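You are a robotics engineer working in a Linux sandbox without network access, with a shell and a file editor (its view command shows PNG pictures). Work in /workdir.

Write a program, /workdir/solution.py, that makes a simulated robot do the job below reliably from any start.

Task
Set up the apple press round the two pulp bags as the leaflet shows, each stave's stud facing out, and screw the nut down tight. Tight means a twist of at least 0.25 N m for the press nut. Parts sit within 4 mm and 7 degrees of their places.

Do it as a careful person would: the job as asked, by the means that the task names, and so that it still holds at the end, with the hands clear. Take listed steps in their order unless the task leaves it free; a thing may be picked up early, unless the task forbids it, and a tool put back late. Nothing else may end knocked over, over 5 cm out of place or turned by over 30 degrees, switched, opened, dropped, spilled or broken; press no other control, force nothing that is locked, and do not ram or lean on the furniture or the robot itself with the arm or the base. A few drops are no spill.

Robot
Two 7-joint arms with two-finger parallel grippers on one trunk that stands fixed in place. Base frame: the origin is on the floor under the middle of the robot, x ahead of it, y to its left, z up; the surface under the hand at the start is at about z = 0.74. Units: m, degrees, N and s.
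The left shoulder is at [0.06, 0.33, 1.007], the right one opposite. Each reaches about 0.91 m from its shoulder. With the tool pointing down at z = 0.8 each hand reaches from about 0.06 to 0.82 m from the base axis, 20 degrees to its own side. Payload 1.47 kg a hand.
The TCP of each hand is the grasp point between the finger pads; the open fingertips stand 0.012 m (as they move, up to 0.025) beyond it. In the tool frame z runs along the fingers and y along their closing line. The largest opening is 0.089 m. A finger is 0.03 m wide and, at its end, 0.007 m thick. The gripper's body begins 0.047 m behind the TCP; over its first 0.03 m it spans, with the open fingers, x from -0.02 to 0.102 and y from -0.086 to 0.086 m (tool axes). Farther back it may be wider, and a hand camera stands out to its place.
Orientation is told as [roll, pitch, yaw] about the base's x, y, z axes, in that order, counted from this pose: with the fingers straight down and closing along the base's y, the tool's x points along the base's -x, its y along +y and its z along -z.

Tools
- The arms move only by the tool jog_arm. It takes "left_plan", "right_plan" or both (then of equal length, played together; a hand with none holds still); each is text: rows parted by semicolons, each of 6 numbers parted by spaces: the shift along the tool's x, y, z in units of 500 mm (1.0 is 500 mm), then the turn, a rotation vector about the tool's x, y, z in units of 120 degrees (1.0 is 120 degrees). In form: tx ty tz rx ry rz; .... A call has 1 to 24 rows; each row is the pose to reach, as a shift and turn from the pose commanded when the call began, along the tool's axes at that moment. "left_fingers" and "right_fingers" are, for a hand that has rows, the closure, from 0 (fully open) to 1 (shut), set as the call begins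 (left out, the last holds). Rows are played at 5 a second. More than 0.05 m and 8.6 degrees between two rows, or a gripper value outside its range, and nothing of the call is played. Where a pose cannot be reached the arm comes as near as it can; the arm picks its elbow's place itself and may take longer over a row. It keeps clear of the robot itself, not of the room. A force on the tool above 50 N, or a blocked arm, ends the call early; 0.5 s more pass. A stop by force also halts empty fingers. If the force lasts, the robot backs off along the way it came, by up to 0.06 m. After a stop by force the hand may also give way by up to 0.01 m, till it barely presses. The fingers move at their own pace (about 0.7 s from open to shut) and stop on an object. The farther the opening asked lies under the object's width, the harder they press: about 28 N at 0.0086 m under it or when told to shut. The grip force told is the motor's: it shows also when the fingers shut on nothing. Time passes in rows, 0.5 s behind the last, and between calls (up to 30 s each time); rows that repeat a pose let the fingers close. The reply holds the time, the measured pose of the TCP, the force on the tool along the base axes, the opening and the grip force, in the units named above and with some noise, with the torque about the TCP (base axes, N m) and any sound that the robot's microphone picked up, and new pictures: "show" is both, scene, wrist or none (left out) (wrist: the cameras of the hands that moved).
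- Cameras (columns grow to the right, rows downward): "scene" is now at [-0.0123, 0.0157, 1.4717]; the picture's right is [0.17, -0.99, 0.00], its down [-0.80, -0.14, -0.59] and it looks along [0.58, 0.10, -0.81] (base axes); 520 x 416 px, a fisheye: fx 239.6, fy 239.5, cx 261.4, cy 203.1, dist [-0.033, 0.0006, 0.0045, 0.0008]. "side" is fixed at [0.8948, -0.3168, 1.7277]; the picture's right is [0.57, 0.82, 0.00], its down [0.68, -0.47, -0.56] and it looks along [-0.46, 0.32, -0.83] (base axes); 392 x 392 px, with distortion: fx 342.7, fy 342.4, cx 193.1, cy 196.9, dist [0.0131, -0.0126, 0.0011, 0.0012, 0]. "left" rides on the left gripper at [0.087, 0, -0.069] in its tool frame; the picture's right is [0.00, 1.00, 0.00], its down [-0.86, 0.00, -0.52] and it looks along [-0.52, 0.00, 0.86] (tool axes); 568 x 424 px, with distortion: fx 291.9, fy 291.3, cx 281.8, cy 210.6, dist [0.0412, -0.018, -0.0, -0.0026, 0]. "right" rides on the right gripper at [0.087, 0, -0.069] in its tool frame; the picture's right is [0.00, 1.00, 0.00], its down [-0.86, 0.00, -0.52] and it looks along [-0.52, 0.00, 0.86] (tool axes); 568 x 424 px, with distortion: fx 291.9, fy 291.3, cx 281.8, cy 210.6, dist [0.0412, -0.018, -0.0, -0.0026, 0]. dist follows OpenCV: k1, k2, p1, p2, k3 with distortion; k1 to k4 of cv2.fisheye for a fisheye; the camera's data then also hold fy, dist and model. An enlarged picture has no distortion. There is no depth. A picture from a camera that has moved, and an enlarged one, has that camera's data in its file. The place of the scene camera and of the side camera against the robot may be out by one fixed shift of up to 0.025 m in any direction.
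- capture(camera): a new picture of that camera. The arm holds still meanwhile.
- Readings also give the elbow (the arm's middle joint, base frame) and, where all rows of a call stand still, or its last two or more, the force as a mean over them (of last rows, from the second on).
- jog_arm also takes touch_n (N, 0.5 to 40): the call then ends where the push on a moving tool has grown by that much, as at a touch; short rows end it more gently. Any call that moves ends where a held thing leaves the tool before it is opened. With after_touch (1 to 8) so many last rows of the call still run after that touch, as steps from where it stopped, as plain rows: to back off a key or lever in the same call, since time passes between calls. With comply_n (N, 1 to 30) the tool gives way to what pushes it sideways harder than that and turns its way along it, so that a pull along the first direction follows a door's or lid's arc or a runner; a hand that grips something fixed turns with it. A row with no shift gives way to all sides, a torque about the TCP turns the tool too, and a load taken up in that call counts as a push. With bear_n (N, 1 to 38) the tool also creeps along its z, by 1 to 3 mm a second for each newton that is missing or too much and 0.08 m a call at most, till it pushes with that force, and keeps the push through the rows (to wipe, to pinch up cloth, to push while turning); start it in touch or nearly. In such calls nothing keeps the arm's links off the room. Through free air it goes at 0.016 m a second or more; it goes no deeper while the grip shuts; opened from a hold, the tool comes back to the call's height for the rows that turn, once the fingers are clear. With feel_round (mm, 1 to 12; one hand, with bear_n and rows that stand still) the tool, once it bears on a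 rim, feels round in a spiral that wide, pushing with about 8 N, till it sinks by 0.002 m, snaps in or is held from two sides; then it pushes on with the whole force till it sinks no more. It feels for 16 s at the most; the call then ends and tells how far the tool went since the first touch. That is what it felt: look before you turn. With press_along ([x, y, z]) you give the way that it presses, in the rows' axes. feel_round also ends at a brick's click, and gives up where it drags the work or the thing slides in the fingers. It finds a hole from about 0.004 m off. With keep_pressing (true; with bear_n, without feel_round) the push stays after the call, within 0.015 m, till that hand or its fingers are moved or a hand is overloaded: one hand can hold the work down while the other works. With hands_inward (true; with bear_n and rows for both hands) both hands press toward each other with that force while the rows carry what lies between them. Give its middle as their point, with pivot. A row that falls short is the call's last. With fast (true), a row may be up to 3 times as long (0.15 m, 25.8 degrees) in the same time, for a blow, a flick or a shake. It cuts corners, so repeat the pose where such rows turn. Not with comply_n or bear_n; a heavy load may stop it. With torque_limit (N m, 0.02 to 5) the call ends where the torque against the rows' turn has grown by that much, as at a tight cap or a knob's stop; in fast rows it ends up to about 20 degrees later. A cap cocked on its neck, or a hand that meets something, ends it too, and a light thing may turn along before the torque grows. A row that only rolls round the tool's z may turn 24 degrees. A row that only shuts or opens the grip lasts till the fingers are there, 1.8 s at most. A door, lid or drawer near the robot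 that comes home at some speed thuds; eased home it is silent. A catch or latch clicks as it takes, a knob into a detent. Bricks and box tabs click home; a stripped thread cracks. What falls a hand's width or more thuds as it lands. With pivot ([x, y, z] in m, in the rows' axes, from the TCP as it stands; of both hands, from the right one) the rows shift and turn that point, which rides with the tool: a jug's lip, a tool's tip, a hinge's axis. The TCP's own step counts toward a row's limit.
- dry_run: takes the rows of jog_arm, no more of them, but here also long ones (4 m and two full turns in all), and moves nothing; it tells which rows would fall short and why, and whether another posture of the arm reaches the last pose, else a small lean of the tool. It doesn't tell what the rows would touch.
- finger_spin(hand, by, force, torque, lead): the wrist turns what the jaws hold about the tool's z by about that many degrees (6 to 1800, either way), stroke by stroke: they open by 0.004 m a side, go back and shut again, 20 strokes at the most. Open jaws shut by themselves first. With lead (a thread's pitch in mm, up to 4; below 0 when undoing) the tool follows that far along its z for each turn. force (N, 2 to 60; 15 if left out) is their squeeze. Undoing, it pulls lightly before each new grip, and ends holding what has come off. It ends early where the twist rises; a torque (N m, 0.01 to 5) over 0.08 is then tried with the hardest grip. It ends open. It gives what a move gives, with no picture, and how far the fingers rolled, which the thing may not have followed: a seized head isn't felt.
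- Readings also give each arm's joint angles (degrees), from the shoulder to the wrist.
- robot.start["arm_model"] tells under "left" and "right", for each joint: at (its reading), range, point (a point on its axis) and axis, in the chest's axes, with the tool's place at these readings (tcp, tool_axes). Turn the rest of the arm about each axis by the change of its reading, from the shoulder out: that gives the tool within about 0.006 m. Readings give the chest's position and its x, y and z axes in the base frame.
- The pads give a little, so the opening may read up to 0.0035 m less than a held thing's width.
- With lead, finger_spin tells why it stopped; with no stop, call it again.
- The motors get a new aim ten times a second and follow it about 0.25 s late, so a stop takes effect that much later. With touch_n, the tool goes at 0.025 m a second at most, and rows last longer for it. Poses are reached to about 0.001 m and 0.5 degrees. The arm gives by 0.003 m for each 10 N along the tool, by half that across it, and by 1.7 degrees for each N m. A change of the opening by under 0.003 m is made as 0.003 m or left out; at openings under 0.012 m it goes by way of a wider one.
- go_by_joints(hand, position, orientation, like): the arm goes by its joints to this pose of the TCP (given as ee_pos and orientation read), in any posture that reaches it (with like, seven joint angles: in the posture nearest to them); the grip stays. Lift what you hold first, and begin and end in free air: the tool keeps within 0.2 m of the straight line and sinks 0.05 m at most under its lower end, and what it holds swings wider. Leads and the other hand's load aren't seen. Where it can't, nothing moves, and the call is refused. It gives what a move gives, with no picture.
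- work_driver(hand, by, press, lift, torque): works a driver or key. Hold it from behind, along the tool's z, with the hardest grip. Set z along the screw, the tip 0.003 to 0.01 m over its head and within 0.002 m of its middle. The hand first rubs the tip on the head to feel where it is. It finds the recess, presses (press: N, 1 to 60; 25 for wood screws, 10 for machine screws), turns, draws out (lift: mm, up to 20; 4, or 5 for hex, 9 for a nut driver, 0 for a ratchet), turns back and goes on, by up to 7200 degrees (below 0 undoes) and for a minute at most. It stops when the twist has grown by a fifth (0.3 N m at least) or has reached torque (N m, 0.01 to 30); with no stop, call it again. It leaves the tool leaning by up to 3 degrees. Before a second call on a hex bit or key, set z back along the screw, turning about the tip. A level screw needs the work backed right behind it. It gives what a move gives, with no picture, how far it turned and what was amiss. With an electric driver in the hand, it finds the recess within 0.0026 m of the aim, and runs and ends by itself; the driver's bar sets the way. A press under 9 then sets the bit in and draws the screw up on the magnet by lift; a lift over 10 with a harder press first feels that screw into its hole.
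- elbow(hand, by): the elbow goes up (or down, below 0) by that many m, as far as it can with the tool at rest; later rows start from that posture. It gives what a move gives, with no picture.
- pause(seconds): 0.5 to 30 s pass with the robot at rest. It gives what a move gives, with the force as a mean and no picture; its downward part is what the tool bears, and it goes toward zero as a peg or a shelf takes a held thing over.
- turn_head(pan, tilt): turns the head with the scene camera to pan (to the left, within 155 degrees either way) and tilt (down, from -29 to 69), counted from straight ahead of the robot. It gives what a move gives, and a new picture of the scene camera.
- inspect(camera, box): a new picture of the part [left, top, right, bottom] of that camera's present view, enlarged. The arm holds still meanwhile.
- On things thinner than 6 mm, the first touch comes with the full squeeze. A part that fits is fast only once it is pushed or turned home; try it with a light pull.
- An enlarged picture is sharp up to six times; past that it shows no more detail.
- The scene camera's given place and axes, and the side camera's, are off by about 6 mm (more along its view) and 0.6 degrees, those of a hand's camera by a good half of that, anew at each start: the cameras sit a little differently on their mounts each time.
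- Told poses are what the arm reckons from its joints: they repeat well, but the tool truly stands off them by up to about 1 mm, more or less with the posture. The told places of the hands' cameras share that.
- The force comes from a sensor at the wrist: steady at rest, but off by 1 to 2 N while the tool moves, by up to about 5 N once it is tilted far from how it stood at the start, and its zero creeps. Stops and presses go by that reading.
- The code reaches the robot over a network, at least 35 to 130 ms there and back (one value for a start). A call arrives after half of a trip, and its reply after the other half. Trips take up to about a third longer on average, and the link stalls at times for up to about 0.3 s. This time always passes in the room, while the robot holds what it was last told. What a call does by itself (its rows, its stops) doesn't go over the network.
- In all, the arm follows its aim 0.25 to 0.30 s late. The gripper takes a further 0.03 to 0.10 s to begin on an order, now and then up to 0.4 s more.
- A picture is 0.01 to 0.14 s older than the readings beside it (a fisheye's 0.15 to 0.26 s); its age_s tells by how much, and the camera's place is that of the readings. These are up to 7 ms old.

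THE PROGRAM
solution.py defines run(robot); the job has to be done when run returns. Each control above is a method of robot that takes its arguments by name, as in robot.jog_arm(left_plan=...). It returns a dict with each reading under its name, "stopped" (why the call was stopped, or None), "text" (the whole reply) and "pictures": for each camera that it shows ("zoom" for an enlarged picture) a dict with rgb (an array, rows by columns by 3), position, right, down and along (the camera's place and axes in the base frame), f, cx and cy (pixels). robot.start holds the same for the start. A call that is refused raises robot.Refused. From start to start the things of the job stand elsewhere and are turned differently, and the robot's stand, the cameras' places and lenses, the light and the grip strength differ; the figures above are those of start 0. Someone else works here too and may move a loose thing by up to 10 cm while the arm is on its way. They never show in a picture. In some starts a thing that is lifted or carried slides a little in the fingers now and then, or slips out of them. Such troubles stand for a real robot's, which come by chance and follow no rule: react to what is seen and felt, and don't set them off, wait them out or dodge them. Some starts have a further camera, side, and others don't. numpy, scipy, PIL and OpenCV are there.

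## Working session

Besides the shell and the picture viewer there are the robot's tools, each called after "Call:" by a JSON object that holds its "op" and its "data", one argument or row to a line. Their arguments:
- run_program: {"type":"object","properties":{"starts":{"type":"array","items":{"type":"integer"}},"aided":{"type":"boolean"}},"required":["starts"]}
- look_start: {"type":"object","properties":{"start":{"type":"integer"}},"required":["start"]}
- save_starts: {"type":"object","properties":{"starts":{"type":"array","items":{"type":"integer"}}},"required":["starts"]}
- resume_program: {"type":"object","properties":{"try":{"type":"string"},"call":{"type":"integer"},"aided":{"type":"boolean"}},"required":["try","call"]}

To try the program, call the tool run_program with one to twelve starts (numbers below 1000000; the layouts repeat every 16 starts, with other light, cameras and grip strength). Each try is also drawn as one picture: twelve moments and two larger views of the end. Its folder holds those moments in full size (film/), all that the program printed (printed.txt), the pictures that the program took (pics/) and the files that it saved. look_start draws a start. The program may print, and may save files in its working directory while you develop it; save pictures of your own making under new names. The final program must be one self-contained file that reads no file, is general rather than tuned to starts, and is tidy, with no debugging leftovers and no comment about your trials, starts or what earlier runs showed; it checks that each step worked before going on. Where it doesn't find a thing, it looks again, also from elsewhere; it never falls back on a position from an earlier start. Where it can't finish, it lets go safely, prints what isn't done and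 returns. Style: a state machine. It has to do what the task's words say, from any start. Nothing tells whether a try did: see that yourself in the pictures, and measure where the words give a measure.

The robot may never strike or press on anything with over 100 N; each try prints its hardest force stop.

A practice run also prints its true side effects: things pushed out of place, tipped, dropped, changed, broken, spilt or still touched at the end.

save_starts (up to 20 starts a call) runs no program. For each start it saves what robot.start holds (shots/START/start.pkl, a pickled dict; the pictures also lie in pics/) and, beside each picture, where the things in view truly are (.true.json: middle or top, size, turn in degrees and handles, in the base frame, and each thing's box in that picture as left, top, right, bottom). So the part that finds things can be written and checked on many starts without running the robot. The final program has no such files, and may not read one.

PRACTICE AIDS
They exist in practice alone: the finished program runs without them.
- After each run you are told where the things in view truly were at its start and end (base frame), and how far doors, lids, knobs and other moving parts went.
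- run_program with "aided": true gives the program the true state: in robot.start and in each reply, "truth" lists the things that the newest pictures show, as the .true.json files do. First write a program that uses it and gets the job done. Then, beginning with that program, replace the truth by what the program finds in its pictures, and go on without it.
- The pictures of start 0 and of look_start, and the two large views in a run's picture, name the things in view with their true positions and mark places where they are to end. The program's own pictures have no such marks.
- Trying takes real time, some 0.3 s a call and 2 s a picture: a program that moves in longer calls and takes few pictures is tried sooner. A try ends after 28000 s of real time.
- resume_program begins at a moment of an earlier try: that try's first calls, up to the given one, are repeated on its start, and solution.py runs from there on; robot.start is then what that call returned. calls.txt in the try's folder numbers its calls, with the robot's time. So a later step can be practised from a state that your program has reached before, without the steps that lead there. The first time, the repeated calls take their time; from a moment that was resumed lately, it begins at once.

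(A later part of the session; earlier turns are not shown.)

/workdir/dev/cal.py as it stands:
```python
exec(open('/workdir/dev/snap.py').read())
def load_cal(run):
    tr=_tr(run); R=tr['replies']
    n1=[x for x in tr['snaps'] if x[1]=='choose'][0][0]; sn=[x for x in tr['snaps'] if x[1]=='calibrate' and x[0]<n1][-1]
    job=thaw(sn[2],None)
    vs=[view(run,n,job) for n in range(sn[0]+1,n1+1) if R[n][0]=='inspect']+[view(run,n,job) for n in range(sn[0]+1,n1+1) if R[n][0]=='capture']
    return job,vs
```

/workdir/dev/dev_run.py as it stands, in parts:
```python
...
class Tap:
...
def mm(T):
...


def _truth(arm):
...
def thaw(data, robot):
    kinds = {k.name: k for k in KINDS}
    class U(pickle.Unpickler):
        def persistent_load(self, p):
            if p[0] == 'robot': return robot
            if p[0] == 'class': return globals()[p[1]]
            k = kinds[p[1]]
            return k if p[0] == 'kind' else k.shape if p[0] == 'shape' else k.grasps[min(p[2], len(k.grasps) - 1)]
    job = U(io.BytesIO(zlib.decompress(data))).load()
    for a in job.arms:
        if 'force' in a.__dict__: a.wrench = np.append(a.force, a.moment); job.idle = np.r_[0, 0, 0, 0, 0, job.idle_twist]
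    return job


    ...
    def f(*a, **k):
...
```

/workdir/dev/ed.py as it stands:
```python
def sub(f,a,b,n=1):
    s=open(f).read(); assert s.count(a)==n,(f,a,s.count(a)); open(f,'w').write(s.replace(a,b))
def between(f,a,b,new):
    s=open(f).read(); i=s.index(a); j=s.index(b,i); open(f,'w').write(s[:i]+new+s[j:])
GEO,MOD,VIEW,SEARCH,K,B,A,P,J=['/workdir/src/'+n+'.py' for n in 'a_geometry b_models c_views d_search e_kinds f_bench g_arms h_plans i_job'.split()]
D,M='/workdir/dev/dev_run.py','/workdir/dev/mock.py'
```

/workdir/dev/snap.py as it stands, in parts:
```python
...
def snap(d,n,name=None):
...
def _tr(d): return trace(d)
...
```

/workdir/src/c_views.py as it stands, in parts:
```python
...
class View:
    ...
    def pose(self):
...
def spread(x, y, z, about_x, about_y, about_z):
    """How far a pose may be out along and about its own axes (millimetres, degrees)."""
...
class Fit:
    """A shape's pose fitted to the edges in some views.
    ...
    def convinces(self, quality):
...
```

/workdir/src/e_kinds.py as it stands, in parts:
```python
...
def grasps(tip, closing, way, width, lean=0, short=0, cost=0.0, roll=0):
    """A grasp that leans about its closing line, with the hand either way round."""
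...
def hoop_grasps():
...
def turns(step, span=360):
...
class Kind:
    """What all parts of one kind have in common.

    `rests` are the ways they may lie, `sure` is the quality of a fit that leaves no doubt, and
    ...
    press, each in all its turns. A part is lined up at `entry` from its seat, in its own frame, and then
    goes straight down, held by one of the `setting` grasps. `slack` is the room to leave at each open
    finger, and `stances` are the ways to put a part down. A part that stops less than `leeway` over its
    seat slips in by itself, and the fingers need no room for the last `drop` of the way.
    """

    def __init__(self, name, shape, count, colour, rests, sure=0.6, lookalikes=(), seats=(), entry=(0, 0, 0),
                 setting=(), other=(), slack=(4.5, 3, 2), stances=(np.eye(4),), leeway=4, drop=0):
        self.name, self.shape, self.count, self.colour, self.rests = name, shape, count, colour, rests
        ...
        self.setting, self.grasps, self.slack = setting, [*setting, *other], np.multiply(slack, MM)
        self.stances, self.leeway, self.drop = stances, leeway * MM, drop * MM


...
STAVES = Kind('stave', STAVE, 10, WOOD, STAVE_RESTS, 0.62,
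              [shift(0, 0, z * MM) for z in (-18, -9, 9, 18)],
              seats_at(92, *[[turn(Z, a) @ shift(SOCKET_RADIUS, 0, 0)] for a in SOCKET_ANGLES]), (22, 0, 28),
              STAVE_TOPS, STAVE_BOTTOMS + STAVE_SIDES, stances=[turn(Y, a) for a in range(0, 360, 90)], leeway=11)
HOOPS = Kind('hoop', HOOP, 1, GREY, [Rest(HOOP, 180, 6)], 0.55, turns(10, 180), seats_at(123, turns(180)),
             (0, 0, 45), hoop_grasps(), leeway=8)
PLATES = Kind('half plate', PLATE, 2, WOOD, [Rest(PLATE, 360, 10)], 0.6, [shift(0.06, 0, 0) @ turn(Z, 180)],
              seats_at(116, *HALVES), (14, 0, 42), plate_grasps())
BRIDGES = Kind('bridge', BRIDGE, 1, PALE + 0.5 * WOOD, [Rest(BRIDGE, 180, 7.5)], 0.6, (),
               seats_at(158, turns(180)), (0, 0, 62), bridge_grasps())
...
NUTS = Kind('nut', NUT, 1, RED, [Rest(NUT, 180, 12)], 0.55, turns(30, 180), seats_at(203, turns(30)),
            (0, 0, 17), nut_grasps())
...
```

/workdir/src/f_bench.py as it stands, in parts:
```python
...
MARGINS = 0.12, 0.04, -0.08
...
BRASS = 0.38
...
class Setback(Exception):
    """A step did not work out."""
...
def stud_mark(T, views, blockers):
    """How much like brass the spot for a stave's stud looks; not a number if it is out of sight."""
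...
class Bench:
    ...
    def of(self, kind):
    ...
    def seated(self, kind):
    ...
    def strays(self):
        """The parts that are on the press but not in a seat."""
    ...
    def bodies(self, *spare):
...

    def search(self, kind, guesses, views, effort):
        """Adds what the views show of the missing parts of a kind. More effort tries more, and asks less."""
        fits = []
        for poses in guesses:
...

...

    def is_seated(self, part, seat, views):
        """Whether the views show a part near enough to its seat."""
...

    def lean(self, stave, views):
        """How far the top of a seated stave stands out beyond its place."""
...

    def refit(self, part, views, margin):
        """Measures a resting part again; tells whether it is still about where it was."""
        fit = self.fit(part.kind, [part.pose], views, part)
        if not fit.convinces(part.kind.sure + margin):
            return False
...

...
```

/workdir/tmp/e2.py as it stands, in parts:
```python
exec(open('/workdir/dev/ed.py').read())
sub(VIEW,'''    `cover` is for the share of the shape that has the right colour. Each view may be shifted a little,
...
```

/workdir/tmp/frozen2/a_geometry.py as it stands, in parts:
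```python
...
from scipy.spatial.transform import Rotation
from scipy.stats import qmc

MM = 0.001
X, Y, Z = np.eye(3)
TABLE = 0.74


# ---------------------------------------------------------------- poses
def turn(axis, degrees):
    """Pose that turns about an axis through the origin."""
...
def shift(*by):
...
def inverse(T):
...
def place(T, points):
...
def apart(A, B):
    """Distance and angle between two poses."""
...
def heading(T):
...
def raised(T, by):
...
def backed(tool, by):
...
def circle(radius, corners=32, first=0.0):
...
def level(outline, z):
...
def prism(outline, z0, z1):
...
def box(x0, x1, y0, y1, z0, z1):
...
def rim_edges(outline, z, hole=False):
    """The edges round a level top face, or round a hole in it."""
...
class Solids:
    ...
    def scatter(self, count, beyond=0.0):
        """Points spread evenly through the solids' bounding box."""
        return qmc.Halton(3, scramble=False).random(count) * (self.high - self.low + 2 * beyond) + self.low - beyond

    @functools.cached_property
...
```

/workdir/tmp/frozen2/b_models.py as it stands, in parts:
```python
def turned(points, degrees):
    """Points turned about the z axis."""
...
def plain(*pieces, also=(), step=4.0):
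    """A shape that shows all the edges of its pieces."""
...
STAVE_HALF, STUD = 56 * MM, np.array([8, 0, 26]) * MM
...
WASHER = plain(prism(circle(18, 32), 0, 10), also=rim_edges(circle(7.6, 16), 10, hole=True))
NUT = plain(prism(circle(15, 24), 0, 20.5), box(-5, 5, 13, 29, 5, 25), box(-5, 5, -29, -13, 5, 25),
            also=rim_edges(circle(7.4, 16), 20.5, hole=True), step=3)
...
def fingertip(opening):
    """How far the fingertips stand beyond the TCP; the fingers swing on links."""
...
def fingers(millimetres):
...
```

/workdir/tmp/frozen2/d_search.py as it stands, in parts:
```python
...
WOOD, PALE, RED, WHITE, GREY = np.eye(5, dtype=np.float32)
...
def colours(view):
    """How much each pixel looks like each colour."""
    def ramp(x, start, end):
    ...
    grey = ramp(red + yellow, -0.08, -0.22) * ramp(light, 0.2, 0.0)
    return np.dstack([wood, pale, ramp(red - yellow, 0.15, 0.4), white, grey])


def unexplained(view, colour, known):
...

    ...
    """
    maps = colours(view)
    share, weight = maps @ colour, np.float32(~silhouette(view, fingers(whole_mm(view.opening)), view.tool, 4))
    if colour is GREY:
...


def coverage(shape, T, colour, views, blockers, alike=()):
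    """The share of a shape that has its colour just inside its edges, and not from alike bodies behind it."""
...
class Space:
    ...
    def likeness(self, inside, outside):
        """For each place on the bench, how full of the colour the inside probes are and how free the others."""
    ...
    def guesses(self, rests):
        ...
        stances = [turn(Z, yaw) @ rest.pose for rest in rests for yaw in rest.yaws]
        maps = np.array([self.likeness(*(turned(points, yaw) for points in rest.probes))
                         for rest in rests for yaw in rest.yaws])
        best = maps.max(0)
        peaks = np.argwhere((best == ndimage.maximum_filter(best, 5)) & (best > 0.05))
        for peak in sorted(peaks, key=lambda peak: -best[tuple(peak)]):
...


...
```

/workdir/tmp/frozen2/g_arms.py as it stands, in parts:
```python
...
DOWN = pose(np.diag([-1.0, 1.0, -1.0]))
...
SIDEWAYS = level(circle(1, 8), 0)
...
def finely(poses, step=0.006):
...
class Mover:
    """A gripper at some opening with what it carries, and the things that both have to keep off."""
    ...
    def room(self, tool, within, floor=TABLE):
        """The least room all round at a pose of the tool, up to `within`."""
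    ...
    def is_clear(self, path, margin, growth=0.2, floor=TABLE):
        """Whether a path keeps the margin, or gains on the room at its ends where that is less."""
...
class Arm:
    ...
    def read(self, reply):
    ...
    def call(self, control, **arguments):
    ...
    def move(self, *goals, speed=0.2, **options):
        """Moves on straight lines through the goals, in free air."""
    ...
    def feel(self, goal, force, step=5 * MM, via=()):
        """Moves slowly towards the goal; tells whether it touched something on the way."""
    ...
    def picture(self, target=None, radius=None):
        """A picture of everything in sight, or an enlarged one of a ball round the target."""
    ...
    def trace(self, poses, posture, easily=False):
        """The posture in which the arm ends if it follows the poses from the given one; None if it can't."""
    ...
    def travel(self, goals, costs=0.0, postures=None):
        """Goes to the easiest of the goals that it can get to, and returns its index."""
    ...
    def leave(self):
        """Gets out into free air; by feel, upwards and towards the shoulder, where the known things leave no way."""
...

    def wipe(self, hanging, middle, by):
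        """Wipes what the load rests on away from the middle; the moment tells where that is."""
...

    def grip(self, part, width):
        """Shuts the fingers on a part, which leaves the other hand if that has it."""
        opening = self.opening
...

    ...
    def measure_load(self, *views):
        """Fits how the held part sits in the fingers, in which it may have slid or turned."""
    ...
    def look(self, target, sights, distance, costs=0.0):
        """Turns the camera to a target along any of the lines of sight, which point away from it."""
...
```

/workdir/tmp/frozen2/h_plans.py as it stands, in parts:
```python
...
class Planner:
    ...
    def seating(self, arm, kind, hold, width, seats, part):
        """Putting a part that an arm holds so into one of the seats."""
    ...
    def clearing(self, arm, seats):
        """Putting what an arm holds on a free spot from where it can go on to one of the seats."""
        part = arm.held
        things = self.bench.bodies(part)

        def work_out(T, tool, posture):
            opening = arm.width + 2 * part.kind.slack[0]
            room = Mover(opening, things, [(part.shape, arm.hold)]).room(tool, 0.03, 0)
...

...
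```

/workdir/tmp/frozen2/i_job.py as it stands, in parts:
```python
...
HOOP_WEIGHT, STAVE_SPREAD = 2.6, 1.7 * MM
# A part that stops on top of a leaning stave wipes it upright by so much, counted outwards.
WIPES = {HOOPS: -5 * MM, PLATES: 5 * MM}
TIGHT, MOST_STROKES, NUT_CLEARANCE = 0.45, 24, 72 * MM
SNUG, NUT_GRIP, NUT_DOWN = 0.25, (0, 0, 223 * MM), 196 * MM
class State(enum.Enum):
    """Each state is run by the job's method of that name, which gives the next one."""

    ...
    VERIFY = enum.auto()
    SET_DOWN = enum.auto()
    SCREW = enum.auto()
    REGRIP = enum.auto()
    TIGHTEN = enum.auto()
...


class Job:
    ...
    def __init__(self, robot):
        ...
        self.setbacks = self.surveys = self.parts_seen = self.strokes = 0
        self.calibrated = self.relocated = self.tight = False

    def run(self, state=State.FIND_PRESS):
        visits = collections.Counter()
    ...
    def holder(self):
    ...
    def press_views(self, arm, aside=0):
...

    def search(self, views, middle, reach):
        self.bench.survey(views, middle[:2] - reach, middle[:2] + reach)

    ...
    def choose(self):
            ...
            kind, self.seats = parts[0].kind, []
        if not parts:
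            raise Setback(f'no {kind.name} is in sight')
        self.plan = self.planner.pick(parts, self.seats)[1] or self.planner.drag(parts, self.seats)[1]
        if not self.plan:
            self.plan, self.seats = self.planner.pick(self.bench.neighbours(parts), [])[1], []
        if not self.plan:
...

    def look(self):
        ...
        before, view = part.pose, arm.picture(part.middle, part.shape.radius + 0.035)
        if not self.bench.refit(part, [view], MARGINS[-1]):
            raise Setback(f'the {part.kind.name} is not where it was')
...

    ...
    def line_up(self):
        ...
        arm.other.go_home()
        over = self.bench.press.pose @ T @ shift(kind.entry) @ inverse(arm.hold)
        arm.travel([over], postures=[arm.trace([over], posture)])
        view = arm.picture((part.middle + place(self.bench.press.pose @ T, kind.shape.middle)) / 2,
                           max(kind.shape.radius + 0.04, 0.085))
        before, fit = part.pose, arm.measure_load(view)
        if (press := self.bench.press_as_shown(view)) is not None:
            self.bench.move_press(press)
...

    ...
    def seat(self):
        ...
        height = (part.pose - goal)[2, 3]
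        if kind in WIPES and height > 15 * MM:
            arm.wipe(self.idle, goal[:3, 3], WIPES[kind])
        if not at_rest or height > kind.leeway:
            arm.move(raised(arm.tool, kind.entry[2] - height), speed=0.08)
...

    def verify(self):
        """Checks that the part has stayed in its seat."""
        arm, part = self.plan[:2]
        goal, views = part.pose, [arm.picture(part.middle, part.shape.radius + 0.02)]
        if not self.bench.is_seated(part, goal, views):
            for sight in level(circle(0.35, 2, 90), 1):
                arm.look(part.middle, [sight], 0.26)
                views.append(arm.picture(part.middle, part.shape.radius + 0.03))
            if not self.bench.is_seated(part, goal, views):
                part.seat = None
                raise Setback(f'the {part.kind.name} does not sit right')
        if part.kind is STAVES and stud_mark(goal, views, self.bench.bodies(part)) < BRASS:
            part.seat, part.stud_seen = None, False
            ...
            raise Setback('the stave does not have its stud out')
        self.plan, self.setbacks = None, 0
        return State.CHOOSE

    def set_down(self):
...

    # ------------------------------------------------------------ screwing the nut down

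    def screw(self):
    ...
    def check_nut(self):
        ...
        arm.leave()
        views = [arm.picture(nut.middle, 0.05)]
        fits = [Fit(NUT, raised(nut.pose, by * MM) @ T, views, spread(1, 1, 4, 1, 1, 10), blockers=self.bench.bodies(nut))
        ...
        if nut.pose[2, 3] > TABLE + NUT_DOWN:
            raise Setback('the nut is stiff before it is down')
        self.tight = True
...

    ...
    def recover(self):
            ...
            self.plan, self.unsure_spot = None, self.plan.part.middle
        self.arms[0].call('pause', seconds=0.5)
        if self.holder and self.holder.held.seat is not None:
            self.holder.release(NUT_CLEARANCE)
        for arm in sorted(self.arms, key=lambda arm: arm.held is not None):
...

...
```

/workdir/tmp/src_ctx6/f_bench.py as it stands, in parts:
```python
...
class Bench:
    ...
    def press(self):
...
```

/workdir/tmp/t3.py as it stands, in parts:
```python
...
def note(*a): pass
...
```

```bash
cd /workdir; cat > tmp/e.py <<'EOF'
exec(open('/workdir/dev/ed.py').read())
# memory
sub(GEO,"from scipy.stats import qmc\n","")
sub(GEO,"        return qmc.Halton(3, scramble=False).random(count) * (self.high - self.low + 2 * beyond) + self.low - beyond\n",
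"""        shares = (0.5 + np.arange(count)[:, None] * EVEN_STEPS) % 1
        return self.low - beyond + shares * (self.high - self.low + 2 * beyond)
""")
sub(GEO,"TABLE = 0.74\n","TABLE = 0.74\nEVEN_STEPS = 1.2207440846 ** -np.arange(1, 4)\n")
sub(SEARCH,"    return np.dstack([wood, pale, ramp(red - yellow, 0.15, 0.4), white, grey])\n","    return np.dstack([wood, pale, ramp(red - yellow, 0.15, 0.4), white, grey]).astype(np.float16)\n")
sub(SEARCH,"    maps = colours(view)\n    share,","    maps = colours(view).astype(np.float32)\n    share,")
sub(SEARCH,"""        maps = np.array([self.likeness(*(turned(points, yaw) for points in rest.probes))
                         for rest in rests for yaw in rest.yaws])
        best = maps.max(0)
""","""        maps, best = np.empty((len(stances), *self.size), np.float16), 0
        for k, (rest, yaw) in enumerate((rest, yaw) for rest in rests for yaw in rest.yaws):
            maps[k] = likeness = self.likeness(*(turned(points, yaw) for points in rest.probes))
            best = np.maximum(best, likeness)
""")
# wipe goes
between(A,"    def wipe(self","    def grip(self","")
sub(J,"""# A part that stops on top of a leaning stave wipes it upright by so much, counted outwards.
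WIPES = {HOOPS: -5 * MM, PLATES: 5 * MM}
""","""TRUINGS, UPRIGHT = 3, 4 * MM
""")
sub(J,"""        if kind in WIPES and height > 15 * MM:
            arm.wipe(self.idle, goal[:3, 3], WIPES[kind])
""","")
sub(J,"    SET_DOWN = enum.auto()\n","    SET_DOWN = enum.auto()\n    TRUE_UP = enum.auto()\n")
sub(J,"        self.calibrated = self.relocated = self.tight = False\n","        self.calibrated = self.relocated = self.tight = False\n        self.truings = TRUINGS\n")
sub(J,"""        if not parts:
            raise Setback(f'no {kind.name} is in sight')
""","""        if not parts:
            raise Setback(f'no {kind.name} is in sight')
        if self.needs_truing(kind):
            return State.TRUE_UP
""")
sub(J,"""        part = arm.held
        if self.seats:
            self.plan = self.planner.seating(""","""        part = arm.held
        if self.needs_truing(part.kind):
            return State.TRUE_UP
        if self.seats:
            self.plan = self.planner.seating(""")
sub(J,"""        self.plan, self.setbacks = None, 0
        return State.CHOOSE
""","""        self.plan, self.setbacks, self.truings = None, 0, TRUINGS * (part.kind is not PLATES)
        return State.CHOOSE
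""")
sub(J,"""    # ------------------------------------------------------------ screwing the nut down
""","""    # ------------------------------------------------------------ keeping the staves upright

    def needs_truing(self, kind):
        \"\"\"Whether the staves are still to be checked; the hoop and the half plates only fit if none leans.\"\"\"
        return kind in (HOOPS, PLATES) and self.seats and self.truings

    def true_up(self):
        \"\"\"Looks at the staves from all round, and pushes those that lean upright.\"\"\"
        arm = self.holder.other if self.holder else self.arms[self.truings % 2]
        views = self.press_views(arm, (TRUINGS - self.truings) * np.array([0.02, 0.02, 0]))
        leans = [(stave, self.bench.lean(stave, views)) for stave in self.bench.seated(STAVES)]
        note('   leans', np.array([lean for _, lean in leans]) / MM, _truth(arm))
        leans = [(stave, np.sign(lean)) for stave, lean in leans if abs(lean) > UPRIGHT]
        self.truings = self.truings - 1 if leans else 0
        for stave, side in leans:
            with contextlib.suppress(NoWay):
                arm.push_upright(stave, side)
        return State.CARRY if self.holder else State.CHOOSE

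    # ------------------------------------------------------------ screwing the nut down
""")
sub(A,"    def grip(self, part, width):\n","""    def push_upright(self, stave, side):
        \"\"\"Pushes a seated stave's top with the flank of the shut fingers, from outside (side 1) or inside (-1).\"\"\"
        tips = stave.pose @ shift(side * 19.5 * MM, 0, STAVE_HALF - 7 * MM)
        ends = [backed(tips @ T @ DOWN, fingertip(0)) for T in turns(180)]
        starts = [shift(side * 12 * MM * stave.pose[:3, 0]) @ T for T in ends]
        self.leave()
        self.fingers(0)
        mover = Mover(0, self.bench.bodies(stave))
        blocked = [0 if mover.is_clear(finely(way), MM) and mover.room(way[0], MM) > 0 else np.inf for way in zip(starts, ends)]
        k = self.travel([raised(T, 0.035) for T in starts], np.array(blocked))
        if not self.feel(starts[k], 4):
            self.feel(ends[k], 4, 2 * MM)
        self.move(raised(self.tool, 0.035), speed=0.08)

    def grip(self, part, width):
""")
sub(J,"""        self.arms[0].call('pause', seconds=0.5)
""","""        self.arms[0].call('pause', seconds=0.5)
        self.truings = TRUINGS
""")
# hoop is measured on its way in, too
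sub(J,"""        over = self.bench.press.pose @ T @ shift(kind.entry) @ inverse(arm.hold)
        arm.travel([over], postures=[arm.trace([over], posture)])
        view = arm.picture((part.middle + place(self.bench.press.pose @ T, kind.shape.middle)) / 2,
                           max(kind.shape.radius + 0.04, 0.085))
        before, fit = part.pose, arm.measure_load(view)
""","""        for halt in kind.halts:
            over = raised(self.bench.press.pose @ T @ shift(kind.entry), halt) @ inverse(arm.hold)
            arm.travel([over], postures=[arm.trace([over], posture)])
            view = arm.picture((part.middle + place(raised(self.bench.press.pose @ T, halt), kind.shape.middle)) / 2,
                               max(kind.shape.radius + 0.04, 0.085))
            before, fit = part.pose, arm.measure_load(view)
        if kind is HOOPS and apart(before, part.pose)[1] > 5:
            raise Setback('the hoop has turned in the fingers, and may have knocked the staves')
""")
sub(K,"stances=(np.eye(4),), leeway=4, drop=0):","stances=(np.eye(4),), leeway=4, drop=0, halts=(0,)):")
sub(K,"        self.stances, self.leeway, self.drop = stances, leeway * MM, drop * MM\n","        self.stances, self.leeway, self.drop, self.halts = stances, leeway * MM, drop * MM, np.multiply(halts, MM)\n")
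sub(K,"(0, 0, 45), hoop_grasps(), leeway=8)","(0, 0, 45), hoop_grasps(), leeway=8, halts=(90, 0))")
sub(K,"""    goes straight down, held by one of the `setting` grasps. `slack` is the room to leave at each open
    finger, and `stances` are the ways to put a part down. A part that stops less than `leeway` over its
    seat slips in by itself, and the fingers need no room for the last `drop` of the way.
""","""    goes straight down, held by one of the `setting` grasps; on its way it is measured at the `halts`
    over the entry. `slack` is the room to leave at each open finger, and `stances` are the ways to put
    a part down. A part that stops less than `leeway` over its seat slips in by itself, and the fingers
    need no room for the last `drop` of the way.
""")
sub(J,"[view], MARGINS[-1]):","[view], MARGINS[-1 if self.setbacks else 1]):")
EOF
python3 tmp/e.py; cat dev/lean.py; grep -n "HOOP\|hoop" runs/034_start223/log.txt | head -40
```

```text
"""lean.py RUN...: calls at which the true tilts of the seated staves or the hoop's height changed"""
import sys,glob,pickle,numpy as np
for run in sys.argv[1:]:
    tr=pickle.load(open(glob.glob(f'/workdir/runs/{run}*')[0]+'/trace.pkl','rb')); R=tr['replies']; last=None; sn=[(n,s) for n,s,_ in tr['snaps']]; out=[]
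    allt=[R[n][2].get('truth') for n in sorted(k for k in R if isinstance(k,int)) if R[n][2].get('truth')]
    b=[x for x in allt[-1] if x['name']=='pulp bag'] or [x for x in allt[-1] if x['name']=='stave']; m=np.mean([x['centre'] for x in b],0); known=['.']*10; hoop=''
    for n in sorted(k for k in R if isinstance(k,int)):
        t=R[n][2].get('truth')
        if not t: continue
        for x in t:
            d=np.array(x['centre'])-m
            if x['name']=='stave' and abs(x['centre'][2]-.832)<.003 and np.hypot(*d[:2])<.075: known[int(np.degrees(np.arctan2(d[1],d[0]))%360//36)]=str(min(9,x['tilt'])) if x['tilt']>1 else '0'
            if 'hoop' in x['name'] and np.hypot(*d[:2])<.01 and x['centre'][2]<.872: hoop=f"H{round(x['centre'][2]*200)*5}/{x['tilt']//2*2}"
        s=''.join(known).replace('.','0')+' '+hoop
        if s!=last: out.append(f"{n}:{[k for i,k in sn if i<n][-1]}:{s}")
        last=s
    print(run,' | '.join(out[1:]))
4:   found press:1 leafl:1 rack:2 bag:2 tray:1 bridg:1 hoop:1 washe:1 nut:1 half :2 stave:10 
250:   found press:1 leafl:1 rack:2 bag:2 tray:1 bridg:1 hoop:1 washe:1 nut:1 half :2 stave:10 
321:[401 t=959 cpu=292] LOOK Pick r hoop at [ 442 -328  749] tip [  0 -91  26] z [ 0.  0. -1.] opening 0.027 way 2
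322:   refit hoop True q 0.904 c 0.728 n 238.0 [-0.3  0.2 -1.   0.   0.  -0.1]
327:[407 t=971 cpu=293] LINE_UP Placing r hoop at [ 442 -329  867] tip [585  39 888] z [ 0. -0. -1.] opening 0.028 seat 0
328:   load hoop  q 0.762 c 0.0 n 104.0 [  0.3  -4.4 -22.5 -15.2  -0.    0.1]
331:   load hoop  q 0.812 c 0.0 n 229.0 [-0.   0.3 -1.6 -0.5 -0.   0.6]
344:   seated hoop False q 0.329 c 0.0 n 170.0 [-0.5  1.1  0.1  0.6  0.1  0.2]
345:   seated hoop True q 0.558 c 0.0 n 564.0 [-0.4  1.  -1.5 -0.7  1.2 -0.7]
```

```bash
cd /workdir; cat dev/looks.py; cat dev/lg.sh; W=170 dev/lg.sh 034_start223 | grep -n "LINE_UP.*hoop" | head; W=170 dev/lg.sh 034_start219 | tail -32 | cut -c1-150
```

```text
"""single-view refits of staves against the truth"""
exec(open('/workdir/dev/snap.py').read())
def cases(runs,kind=STAVES):
    for run in runs:
        tr=_tr(run); R=tr['replies']; S=tr['snaps']
        for (n,name,data),(m,nxt,_) in zip(S,S[1:]):
            if name!='look' or m not in R or R[m][0]!='inspect': continue
            job=thaw(data,None); part=job.plan.part
            if part.kind is not kind: continue
            t=[x for x in R[m][2].get('truth') or [] if x['name']=='stave']
            if not t: continue
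            t=min(t,key=lambda x:np.linalg.norm(x['centre']-part.middle))
            yield run,m,job,part,view(run,m,job),t
def err(T,t):
    return min(((place(T@w,STAVE.middle)-t['centre'])*1000 for w in STAVE_TWINS[:3:2]),key=np.linalg.norm)
def slopes(T): return np.degrees(np.arcsin(abs(T[2,[1,2]]))).round()
if __name__=='__main__':
    def note(*a): pass
    rows=[]
    for run,m,job,part,v,t in cases(sys.argv[1:]):
        T0=part.pose; ok=job.bench.refit(part,[v],MARGINS[-1]); e0,e1=err(T0,t),err(part.pose,t)
        f=Fit(STAVE,part.pose,[v],spread(.1,.1,.1,.1,.1,.1),(1,),job.bench.bodies(part))
        rows.append((*e0,*e1))
        if f.quality<.7 or np.linalg.norm(e1)>3 or not ok or abs(slopes(T0)-slopes(part.pose)).max()>6: print(run[9:],m,ok,'q',round(f.quality,2),'before',e0.round(1),slopes(T0),'after',e1.round(1),slopes(part.pose),'tilt',t['tilt'],flush=True)
    rows=np.array(rows); print(len(rows),'median abs',np.median(abs(rows),0).round(1),'p90',np.percentile(abs(rows),90,0).round(1),'mean',np.median(rows,0).round(1))
#!/bin/bash
# lg.sh RUN [from to]: compact log
d=$(ls -d /workdir/runs/$1* 2>/dev/null | head -1); [ -d "$1" ] && d=$1
awk -v a=${2:-0} -v b=${3:-99999} '/^\[[0-9]+ /{n=substr($1,2)+0} n>=a&&n<=b' $d/log.txt | grep -v "force on the tool changed by as much\|stop [0-9]* touch\|\] CARRY\|\] CHOOSE\|\] PICK\|\] VERIFY\|\] RECOVER" | sed 's/np.float64//g; s/  */ /g; s/\[ /[/g; s/ c 0.0 n/ n/; s/ cpu=/,/; s/ opening / o/' | cut -c1-${W:-170}
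240:[407 t=971,293] LINE_UP Placing r hoop at [442 -329 867] tip [585 39 888] z [0. -0. -1.] o0.028 seat 0
[892 t=1650,214] SURVEY 
 found press:1 leafl:1 rack:2 bag:2 tray:1 bridg:1 hoop:1 washe:1 nut:1 half :2 stave:10 
[899 t=1658,215] LOOK Pick r nut at [538 -7 951] tip [0 0 29] z [-0. -0.01 -1. ] o0.039 way 2
 refit nut False q 0.23 c 0.637 n 118.0 [2.2 1.1 -0. 0. 0. 151.1]
 SETBACK the nut is not where it was
[903 t=1664,215] SURVEY 
 found press:1 leafl:1 rack:2 bag:2 tray:1 bridg:1 hoop:1 washe:1 nut:1 half :2 stave:10 
[910 t=1675,217] LOOK Pick r nut at [538 -7 951] tip [0 0 27] z [-0. -0.01 -1. ] o0.067 way 2
 refit nut False q 0.188 c 0.765 n 113.0 [1.4 0.4 -0.1 -0. -0. -8.1]
 SETBACK the nut is not where it was
[914 t=1681,217] SURVEY 
 found press:1 leafl:1 rack:2 bag:2 tray:1 bridg:1 hoop:1 washe:1 nut:1 half :2 stave:10 
[956 t=1742,222] LOOK Pick r nut at [538 -7 951] tip [0 0 29] z [-0. -0.01 -1. ] o0.039 way 2
 refit nut False q 0.272 c 0.608 n 113.0 [2.6 0.8 0. 0. 0. 96. ]
 SETBACK the nut is not where it was
[960 t=1750,222] SURVEY 
 found press:1 leafl:1 rack:2 bag:2 tray:1 bridg:1 hoop:1 washe:1 nut:1 half :2 stave:10 
[967 t=1760,223] LOOK Pick r nut at [538 -7 951] tip [0 0 27] z [-0. -0.01 -1. ] o0.067 way 2
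 refit nut False q 0.187 c 0.741 n 113.0 [1.3 0.4 -0. 0. -0. -7.2]
 SETBACK the nut is not where it was
[971 t=1765,223] SURVEY 
 found press:1 leafl:1 rack:2 bag:2 tray:1 bridg:1 hoop:1 washe:1 nut:1 half :2 stave:10 
[978 t=1773,225] LOOK Pick r nut at [538 -7 951] tip [0 0 29] z [-0. -0.01 -1. ] o0.039 way 2
 refit nut False q 0.21 c 0.67 n 124.0 [3.3 1.7 -0.2 -0. 0. 34.1]
 SETBACK the nut is not where it was
[982 t=1780,225] SURVEY 
 found press:1 leafl:1 rack:2 bag:2 tray:1 bridg:1 hoop:1 washe:1 nut:1 half :2 stave:10 
[1024 t=1841,230] LOOK Pick r nut at [538 -7 951] tip [0 0 27] z [-0. -0.01 -1. ] o0.067 way 2
 refit nut False q 0.151 c 0.679 n 112.0 [-0.2 -0.4 -0.1 0. -0. 3.6]
 SETBACK the nut is not where it was
[1027 t=1848,230] FINISH 
END 1028 1849.8 230.088
```

```bash
cd /workdir; cat > tmp/v1.py <<'EOF'
exec(open('/workdir/dev/snap.py').read())
def note(*a): pass
for run in open('tmp/runs.txt').read().split():
    tr=_tr(run); R=tr['replies']; S=tr['snaps']
    for (n,name,data),(m,nxt,_) in zip(S,S[1:]):
        if name!='verify': continue
        job=thaw(data,None); part=job.plan.part
        if part.kind not in (HOOPS,PLATES,BRIDGES): continue
        vs=[view(run,k,job) for k in range(n+1,m+1) if R[k][0]=='inspect']
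        for views in ([vs[:1]]+[vs]*(len(vs)>1)):
            seat=part.pose; bl=job.bench.bodies(part)
            mid=shift(part.shape.middle)
            G=[np.eye(4)]+[shift(0,0,-part.shape.radius*0.7*np.sin(np.radians(a)))@mid@turn(ax,a)@inverse(mid) for ax in SIDEWAYS for a in (8,16)]
            fits=[Fit(part.shape,seat@g,views,spread(3,3,3,3,3,5),(4,2.5,1.5,1),bl) for g in G]
            o=max((f for f in fits if apart(f.pose,seat)[1]>5.5 or np.linalg.norm(place(f.pose-seat,part.shape.middle))>3.5*MM),key=lambda f:f.quality)
            print(run[9:],n,part.kind.name[:5],len(views),round(fits[0].quality,2),round(o.quality,2),mm(inverse(seat)@o.pose) if o.quality>fits[0].quality-.1 else '',end=' | ')
    print()
EOF
python3 tmp/v1.py; python3 dev/lean.py 034_start223 034_start221
```

```text
208 381 hoop 1 0.84 0.62  | 208 397 half  1 0.83 0.66  | 208 413 half  1 0.87 0.41  | 208 431 bridg 1 0.91 0.62  | 
210 427 hoop 1 0.84 0.65  | 210 445 half  1 0.8 0.48  | 210 462 half  1 0.85 0.45  | 210 480 bridg 1 0.91 0.63  | 
211 465 hoop 1 0.84 0.68  | 211 484 half  1 0.83 0.48  | 211 501 half  1 0.81 0.45  | 211 519 bridg 1 0.9 0.66  | 
212 472 hoop 1 0.71 0.69 [ 1.2  0.9 -9.9 -5.8  1.1  0. ] | 212 490 half  1 0.8 0.47  | 212 507 half  1 0.83 0.43  | 212 524 bridg 1 0.89 0.81 [ 2.4 -0.4 -0.6  0.3 -5.5  0. ] | 
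214 435 hoop 1 0.84 0.61  | 214 453 half  1 0.81 0.54  | 214 603 half  1 0.76 0.47  | 214 621 bridg 1 0.92 0.63  | 
215 406 hoop 1 0.85 0.69  | 215 423 half  1 0.81 0.6  | 215 439 half  1 0.78 0.55  | 215 457 bridg 1 0.92 0.64  | 
209 383 hoop 1 0.8 0.62  | 209 401 half  1 0.82 0.72  | 209 418 half  1 0.86 0.47  | 209 436 bridg 1 0.93 0.62  | 
216 438 hoop 1 0.86 0.68  | 216 454 half  1 0.77 0.54  | 216 470 half  1 0.77 0.46  | 216 488 bridg 1 0.89 0.59  | 
217 380 hoop 1 0.84 0.65  | 217 397 half  1 0.79 0.68  | 217 414 half  1 0.86 0.44  | 217 432 bridg 1 0.9 0.62  | 
218 454 hoop 1 0.82 0.67  | 218 470 half  1 0.82 0.5  | 218 496 half  1 0.73 0.44  | 218 514 bridg 1 0.91 0.61  | 
219 450 hoop 1 0.8 0.62  | 219 482 half  1 0.77 0.38  | 219 498 half  1 0.82 0.6  | 219 516 bridg 1 0.91 0.64  | 
220 414 hoop 1 0.81 0.63  | 220 432 half  1 0.79 0.44  | 220 449 half  1 0.85 0.45  | 220 467 bridg 1 0.92 0.67  | 
221 377 hoop 1 0.82 0.67  | 221 395 half  1 0.82 0.48  | 221 428 half  1 0.81 0.49  | 221 446 bridg 1 0.92 0.64  | 
223 428 hoop 1 0.33 0.36 [  1.7  -1.5 -18.7 -11.  -12.3   0.7] | 223 428 hoop 3 0.56 0.56 [ 1.4 -0.2 -8.7 -4.8 -6.2 -0.6] | 223 460 half  1 0.8 0.52  | 223 506 half  1 0.76 0.55  | 223 524 bridg 1 0.91 0.62  | 
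226 410 hoop 1 0.8 0.64  | 226 428 half  1 0.79 0.39  | 226 445 half  1 0.84 0.69  | 226 463 bridg 1 0.9 0.61  | 
230 388 hoop 1 0.83 0.68  | 230 403 half  1 0.79 0.59  | 230 419 half  1 0.8 0.49  | 230 437 bridg 1 0.87 0.79 [ 1.8  0.1  0.   0.1 -5.7 -0. ] | 
034_start223 409:line_up:0000005550  | 423:seat:0000005550 H870/2 | 425:seat:0000025550 H870/0 | 427:seat:0000025550 H870/6 | 449:seat:0000023540 H870/6 | 450:seat:0000023550 H870/6 | 458:seat:0000023550 H870/8 | 459:seat:0000022550 H870/8 | 474:seat:0000022540 H870/8 | 475:seat:0000022550 H870/10 | 476:seat:0020032420 H870/10 | 477:seat:0020022520 H870/12 | 486:seat:0233030502 H870/12 | 487:seat:0233020500 H870/12 | 494:seat:0332020500 H870/14 | 495:seat:2332000500 H870/14 | 496:seat:2343020302 H870/14 | 497:seat:2343020300 H870/14 | 504:seat:2343000200 H870/14 | 522:seat:2343000000 H870/14 | 523:seat:2342000000 H870/14 | 539:seat:2332000000 H870/14 | 560:regrip:2342000000 H870/14 | 561:screw:2342000000 H870/16 | 565:regrip:2332000000 H870/16 | 570:regrip:2342000000 H870/16 | 571:screw:2343000000 H870/16 | 575:regrip:2333000000 H870/16 | 580:regrip:2343000000 H870/16 | 612:regrip:0040000220 H800/0 | 616:screw:0030000220 H800/0 | 619:tighten:0020000220 H800/0 | 620:tighten:0000000220 H800/0
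034_start221 370:seat:0000000000 H870/0
```

```bash
cd /workdir; cat > tmp/v2.py <<'EOF'
exec(open('/workdir/dev/snap.py').read())
def note(*a): pass
cases=[]
for run in open('tmp/runs.txt').read().split():
    tr=_tr(run); R=tr['replies']; S=tr['snaps']
    for (n,name,data),(m,nxt,d2) in zip(S,S[1:]):
        if name not in('look','check_nut') or n>700 and '219' in run: continue
        job=thaw(data,None); part=job.plan.part
        if part.kind is not NUTS or (name=='look' and part.seat is not None): continue
        vs=[view(run,k,job) for k in range(n+1,m+1) if R[k][0]=='inspect']
        bl=job.bench.bodies(part)
        if name=='look': T=thaw(d2,None).bench.of(NUTS)[0].pose; al=spread(6,6,1,.3,.3,8)
        else:
            al=spread(2,2,3,1,1,10)
            fits=[Fit(NUT,raised(job.bench.press.pose,h*MM)@t,vs,al,blockers=bl) for h in (190,196,202) for t in turns(20,180)]
            f=max(fits,key=lambda f:f.quality); T=f.pose
            up=max([g.quality for g in fits if g.pose[2,3]>TABLE+.196],default=0)
            print(run[9:],round(f.quality,2),round(up,2),mm(inverse(job.bench.press.pose)@T@turn(Z,-heading(inverse(job.bench.press.pose)@T))))
        cases.append((name,T,vs,al,bl))
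def nut(w,out,lo,top,hub=20.5,r=15,ch=0):
    wing=box(-w,w,13,out,lo,top)
    return plain(prism(circle(r,24),0,hub),wing,wing*[1,-1,1],also=rim_edges(circle(7.4,16),hub,hole=True),step=3)
def score(p):
    N=nut(*p); q=np.array([Fit(N,T,vs,al,(2.5,1.5,1),bl).quality for _,T,vs,al,bl in cases]); k=np.array([c[0]=='look' for c in cases])
    return q.mean(),q[k].mean(),q[~k].mean(),q.min()
p=np.array([5,29,5,25,20.5,15.]); best=score(p); print(p,np.round(best,3))
for it in range(3):
    for i in range(6):
        for d in (-.4,.4):
            while True:
                p2=p.copy(); p2[i]+=d; s=score(p2)
                if s[0]>best[0]+.001: p,best=p2,s
                else: break
    print(p,np.round(best,3))
EOF
python3 tmp/v2.py
```

```text
208 0.56 0.29 [  0.7  -1.5 192.7  -0.1  -0.    0. ]
211 0.58 0.33 [  0.   -0.3 190.9  -0.1  -0.1   0. ]
212 0.52 0.3 [ -0.3  -0.4 190.7   0.1  -0.2   0. ]
214 0.54 0.35 [  0.2   0.1 190.6  -0.   -0.    0. ]
215 0.54 0.31 [  0.6  -0.5 190.6  -0.1   0.1  -0. ]
209 0.58 0.32 [  0.6  -1.2 192.5  -0.1  -0.1   0. ]
216 0.53 0.3 [ -0.5   0.1 189.8  -0.   -0.3   0. ]
217 0.54 0.29 [  1.2  -0.1 192.4   0.   -0.1   0. ]
218 0.55 0.3 [  0.6  -0.1 191.3   0.1  -0.1  -0. ]
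219 0.57 0.36 [ -0.1  -0.8 190.5   0.    0.    0. ]
220 0.51 0.27 [  0.3  -0.4 191.    0.1   0.1   0. ]
221 0.56 0.29 [ -1.   -0.3 189.5   0.1  -0.4   0. ]
223 0.53 0.33 [  0.4  -0.6 190.9  -0.    0.   -0. ]
226 0.57 0.33 [ -0.4  -0.5 191.2   0.1   0.1  -0. ]
230 0.59 0.31 [ -0.4  -0.3 189.6  -0.1  -0.2   0. ]
[ 5.  29.   5.  25.  20.5 15. ] [0.65 0.72 0.56 0.52]
[ 4.6 28.2  6.2 24.6 20.5 15. ] [0.73 0.78 0.68 0.66]
[ 4.6 28.2  6.2 24.6 20.5 15. ] [0.73 0.78 0.68 0.66]
[ 4.6 28.2  6.2 24.6 20.5 15. ] [0.73 0.78 0.68 0.66]
```

```bash
cd /workdir; cat > tmp/e.py <<'EOF'
exec(open('/workdir/dev/ed.py').read())
sub(MOD,"box(-5, 5, 13, 29, 5, 25), box(-5, 5, -29, -13, 5, 25),","*(box(-4.6, 4.6, y * 13, y * 28.2, 6.2, 24.6) for y in (1, -1)),")
sub(B,"""        fit = self.fit(part.kind, [part.pose], views, part)
        if not fit.convinces(part.kind.sure + margin):""","""        fit = self.fit(part.kind, [part.pose], views, part) if part.seat is None else self.fit_on_spindle(part, views)
        if not fit.convinces(part.kind.sure + margin):""")
sub(B,"""    def search(self, kind, guesses, views, effort):
""","""    def fit_on_spindle(self, nut, views):
        \"\"\"The best fit of the nut at any height and turn on the spindle's thread.\"\"\"
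        fit = max((Fit(NUT, raised(self.press.pose, height * MM) @ T, views, spread(2, 2, 3, 1, 1, 10), blockers=self.bodies(nut))
                   for height in (190, 196, 202) for T in turns(20, 180)), key=lambda fit: fit.quality)
        fit.cover = coverage(NUT, fit.pose, RED, views, self.bodies(nut))
        return fit

    def search(self, kind, guesses, views, effort):
""")
between(B,"    def is_seated(self","    def lean(self",'''    def is_seated(self, part, views):
        """Whether the views show a part near enough to its seat. The thin hoop has to fit closely."""
        fit = Fit(part.shape, part.pose, views, spread(3, 3, 3, 3, 3, 5), blockers=self.bodies(part))
        return (fit.quality > part.kind.sure + (0.05 if part.kind is HOOPS else -0.1) and apart(fit.pose, part.pose)[1] < 5.5
                and np.linalg.norm(place(fit.pose, part.shape.middle) - part.middle) < 3.5 * MM)

''')
between(J,"    def verify(self):","        if part.kind is STAVES and stud_mark(",'''    def verify(self):
        """Checks that the part has stayed in its seat."""
        arm, part = self.plan[:2]
        for views in self.closer_looks(arm, part):
            if self.bench.is_seated(part, views):
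                break
        else:
            part.seat = None
            raise Setback(f'the {part.kind.name} does not sit right')
''')
sub(J,"stud_mark(goal, views, self.bench.bodies(part)) < BRASS","stud_mark(part.pose, views, self.bench.bodies(part)) < BRASS")
sub(J,"""    def search(self, views, middle, reach):
""","""    def closer_looks(self, arm, part):
        \"\"\"Views of a part on the press: first one from where the hand is, then that with two more from aside.\"\"\"
        views = [arm.picture(part.middle, part.shape.radius + 0.02)]
        yield views
        for sight in level(circle(0.35, 2, 90), 1):
            with contextlib.suppress(NoWay):
                arm.look(part.middle, [sight], 0.26)
                views.append(arm.picture(part.middle, part.shape.radius + 0.03))
        yield views

    def search(self, views, middle, reach):
""")
between(J,"        views = [arm.picture(nut.middle, 0.05)]","            raise Setback('the nut is stiff",'''        is_shown = any(self.bench.refit(nut, views, 0) for views in self.closer_looks(arm, nut))
        note('   nut at', (nut.pose[2, 3] - TABLE) / MM, is_shown)
        if is_shown and nut.pose[2, 3] > TABLE + NUT_DOWN:
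''')
sub(J,"""        if self.needs_truing(kind):
            return State.TRUE_UP
        self.plan = self.planner.pick""","""        if self.needs_truing(kind) and not self.bench.strays():
            return State.TRUE_UP
        self.plan = self.planner.pick""")
sub(D,"    for a in job.arms:\n","    job.__dict__.setdefault('truings', TRUINGS)\n    for a in job.arms:\n")
EOF
python3 tmp/e.py; grep -n "is_seated\|press_views\|wipe" dev/mock.py; cat dev/benchall.sh; cat tmp/t3.py; cat dev/mocks.sh
```

```text
#!/bin/bash
cd /workdir; export OMP_NUM_THREADS=1
ls runs | grep "${1:-^032\|^030\|^029\|^014}" | xargs -P 2 -n 3 python3 dev/bench.py 2>&1 | sort
exec(open('/workdir/dev/bench.py').read().split("if __name__")[0])
import resource
def note(*a): pass
print('start',resource.getrusage(0).ru_maxrss//1024)
b,wide,th,cpu=detect('034_start216'); print('peak',resource.getrusage(0).ru_maxrss//1024,cpu)
#!/bin/bash
# mocks.sh n n ...: runs mock episodes two at a time in the background on a frozen copy of the sources
cd /workdir; export OMP_NUM_THREADS=1
rm -rf tmp/frozen; cp -r src tmp/frozen; export SRC=/workdir/tmp/frozen
( printf '%s\n' "$@" | nice xargs -P 2 -I{} sh -c 'python3 dev/mock.py {} > "tmp/m$(echo {} | cut -d" " -f1).out" 2>&1' ) > /dev/null 2>&1 &
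```

```bash
cd /workdir; python3 tmp/t3.py; time dev/benchall.sh '^032\|^030' | cut -c1-200
```

```text
start 84
peak 277 28.498896247999998
030 1 32s | bag 67/90 bag 61/87
030 2 17s |
032 100 17s |
032 101 24s | bag 68/88 stav 69/99
032 102 18s |
032 103 14s | bag 67/82
032 104 40s MISSING stave 1 | leaf 66/100 bag 66/87 hoop 69/67 wash 68/89 nut 62/99 half 69/94 half 67/80 stav 70/98 stav 67/97 stav 65/96 stav 64/96
032 105 26s MISSING washer 1 |
032 106 17s |
032 107 13s |
032 108 28s | bag 70/87
032 109 56s | bag 66/60 bag 65/58 stav 77/47 stav 74/41 hoop 61/62
032 110 20s | bag 68/88 bag 68/78
032 111 24s | bag 65/88 bag 67/89
real	3m11.176s
user	5m58.335s
sys	0m0.968s
```

```bash
cd /workdir; cat dev/bench.py; cat dev/lib.py | head -20; SRC=/workdir/tmp/src_c12 dev/benchall.sh '^032_start10[45]'
```

```text
"""bench.py RUN...: detection on recorded first surveys (recalibrated, cached)"""
exec(open('/workdir/dev/cal.py').read())
NM={'pulp bag':'bag','press hoop':'hoop','bridge block':'bridge'}
def load_survey(run,fresh=False):
    job,vs=load_cal(run); tr=_tr(run); R=tr['replies']
    cams=[a.camera for a in job.arms]; f=f'/workdir/tmp/cal_{run}.pkl'
    if fresh or not os.path.exists(f):
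        press,q=calibrate(job.bench.press.pose,vs)
        pickle.dump((press,q,[c.mount for c in cams]),open(f,'wb'))
    press,q,mounts=pickle.load(open(f,'rb'))
    for c,m in zip(cams,mounts): c.mount=m
    wide=[v for v in vs if abs(v.f-v.camera.f)<1]
    for c in cams: c.learn_colours([v for v in wide if v.camera is c])
    st=int(run.split('start')[1])
    return press,wide,truth(st)
def detect(run):
    press,wide,th=load_survey(run)
    b=Bench(); b.press.pose=press; mid=b.press.pose[:3,3]+.03*X; t0=time.process_time()
    b.survey(wide,mid[:2]-[.38,.7],mid[:2]+[.38,.7])
    return b,wide,th,time.process_time()-t0
if __name__=='__main__':
    def note(*a): pass
    for run in sys.argv[1:]:
        b,wide,th,cpu=detect(run); out=[]
        for k in KINDS[1:]:
            if b.missing(k): out.append(f'MISSING {k.name} {b.missing(k)}')
        qs=[]
        for p in b.parts[1:]:
            f=Fit(p.shape,p.pose,best_views(wide,p.middle,6),spread(1,1,1,.5,.5,.5),(1.5,1),b.bodies(p)); c=coverage(p.shape,p.pose,p.kind.colour,best_views(wide,p.middle,6),b.bodies(p))
            ts=[t for t in th if NM.get(t['name'],t['name'])==p.kind.name]
            if ts:
                d=min(np.linalg.norm(np.array(t['centre'])-p.middle) for t in ts)
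                if d>.008: out.append(f'OFF {p.kind.name} {(p.middle*1000).round()} {d*1000:.0f}')
            if f.quality<.7 or c<.5: qs.append(f'{p.kind.name[:4]} {f.quality*100:.0f}/{c*100:.0f}')
        print(run[:3],run[9:],f'{cpu:.0f}s',*out,'|',*qs,flush=True)
        pickle.dump([(p.kind.name,p.pose) for p in b.parts],open(f'/workdir/tmp/found_{run}.pkl','wb'))
import glob, sys, pickle, json, time
sys.path.insert(0,'/workdir/dev')
for f in sorted(glob.glob(__import__('os').environ.get('SRC','/workdir/src')+'/[a-y]_*.py')): exec(compile(open(f).read(),f,'exec'))
from tools import save, grid, load
R0=np.diag([-1.,1,-1])
def tool_of(r,side): return pose(Rotation.from_euler('xyz',r[side+'_orientation'],degrees=True).as_matrix()@R0,r[side+'_ee_pos'])
NOM=pose(np.array([[0,1,0],[-0.8556,0,-0.5176],[-0.5176,0,0.8556]]).T,[0.087,0,-0.069])
def told_of(p): return pose(Rotation.from_matrix(np.column_stack([p['right'],p['down'],p['along']])).as_matrix(),p['position'])
def load_rec(s):
    rec=pickle.load(open(glob.glob(f'/workdir/runs/00[67]_start{s}/rec.pkl')[0],'rb'))
    cams={}; vs=[]
    for r in rec:
        T=told_of(r['pic'])@inverse(NOM)
        if r['side'] not in cams: cams[r['side']]=Camera(r['pic'],T)
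        v=View(r['pic'],cams[r['side']],T,0.0889); v.side=r['side']; v.tag=r['tag']; vs.append(v)
    return cams,vs
def truth(s):
    th={}
    for f in glob.glob(f'/workdir/shots/{s%16}/pics/*.true.json'):
        for t in json.load(open(f))['things']: th[(t['name'],tuple(t['centre']))]=t
                                       ^^^^^^^
                  ~~~~~~^^^^^
                  ~~~~~~~~~~~^^^^^
           ~~~~~~~~^^^^^
    b,wide,th,cpu=detect(run); out=[]
    job,vs=load_cal(run); tr=_tr(run); R=tr['replies']
    job.__dict__.setdefault('truings', TRUINGS)
    press,wide,th=load_survey(run)
  File "/workdir/dev/bench.py", line 17, in detect
  File "/workdir/dev/bench.py", line 24, in <module>
  File "/workdir/dev/bench.py", line 5, in load_survey
  File "/workdir/dev/dev_run.py", line 76, in thaw
  File "<string>", line 5, in load_cal
NameError: name 'TRUINGS' is not defined
Traceback (most recent call last):
```

```bash
cd /workdir; sed -i "s/setdefault('truings', TRUINGS)/setdefault('truings', 3)/" dev/dev_run.py; rm -rf tmp/src_old; cp -r src tmp/src_old; python3 - <<'EOF'
exec(open('/workdir/dev/ed.py').read())
g='/workdir/tmp/src_old/a_geometry.py'
sub(g,"shares = (0.5 + np.arange(count)[:, None] * EVEN_STEPS) % 1","from scipy.stats import qmc; shares = qmc.Halton(3, scramble=False).random(count)")
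EOF
SRC=/workdir/tmp/src_old dev/benchall.sh '^032_start10[45]'; grep -h found runs/032_start10[45]/log.txt | head -4
```

```text
032 104 45s | leaf 69/98 bag 66/87 hoop 68/67 wash 68/89 nut 62/99 half 68/94 half 67/80 stav 64/97 stav 67/97 stav 67/96 stav 64/96
032 105 29s MISSING washer 1 |
```

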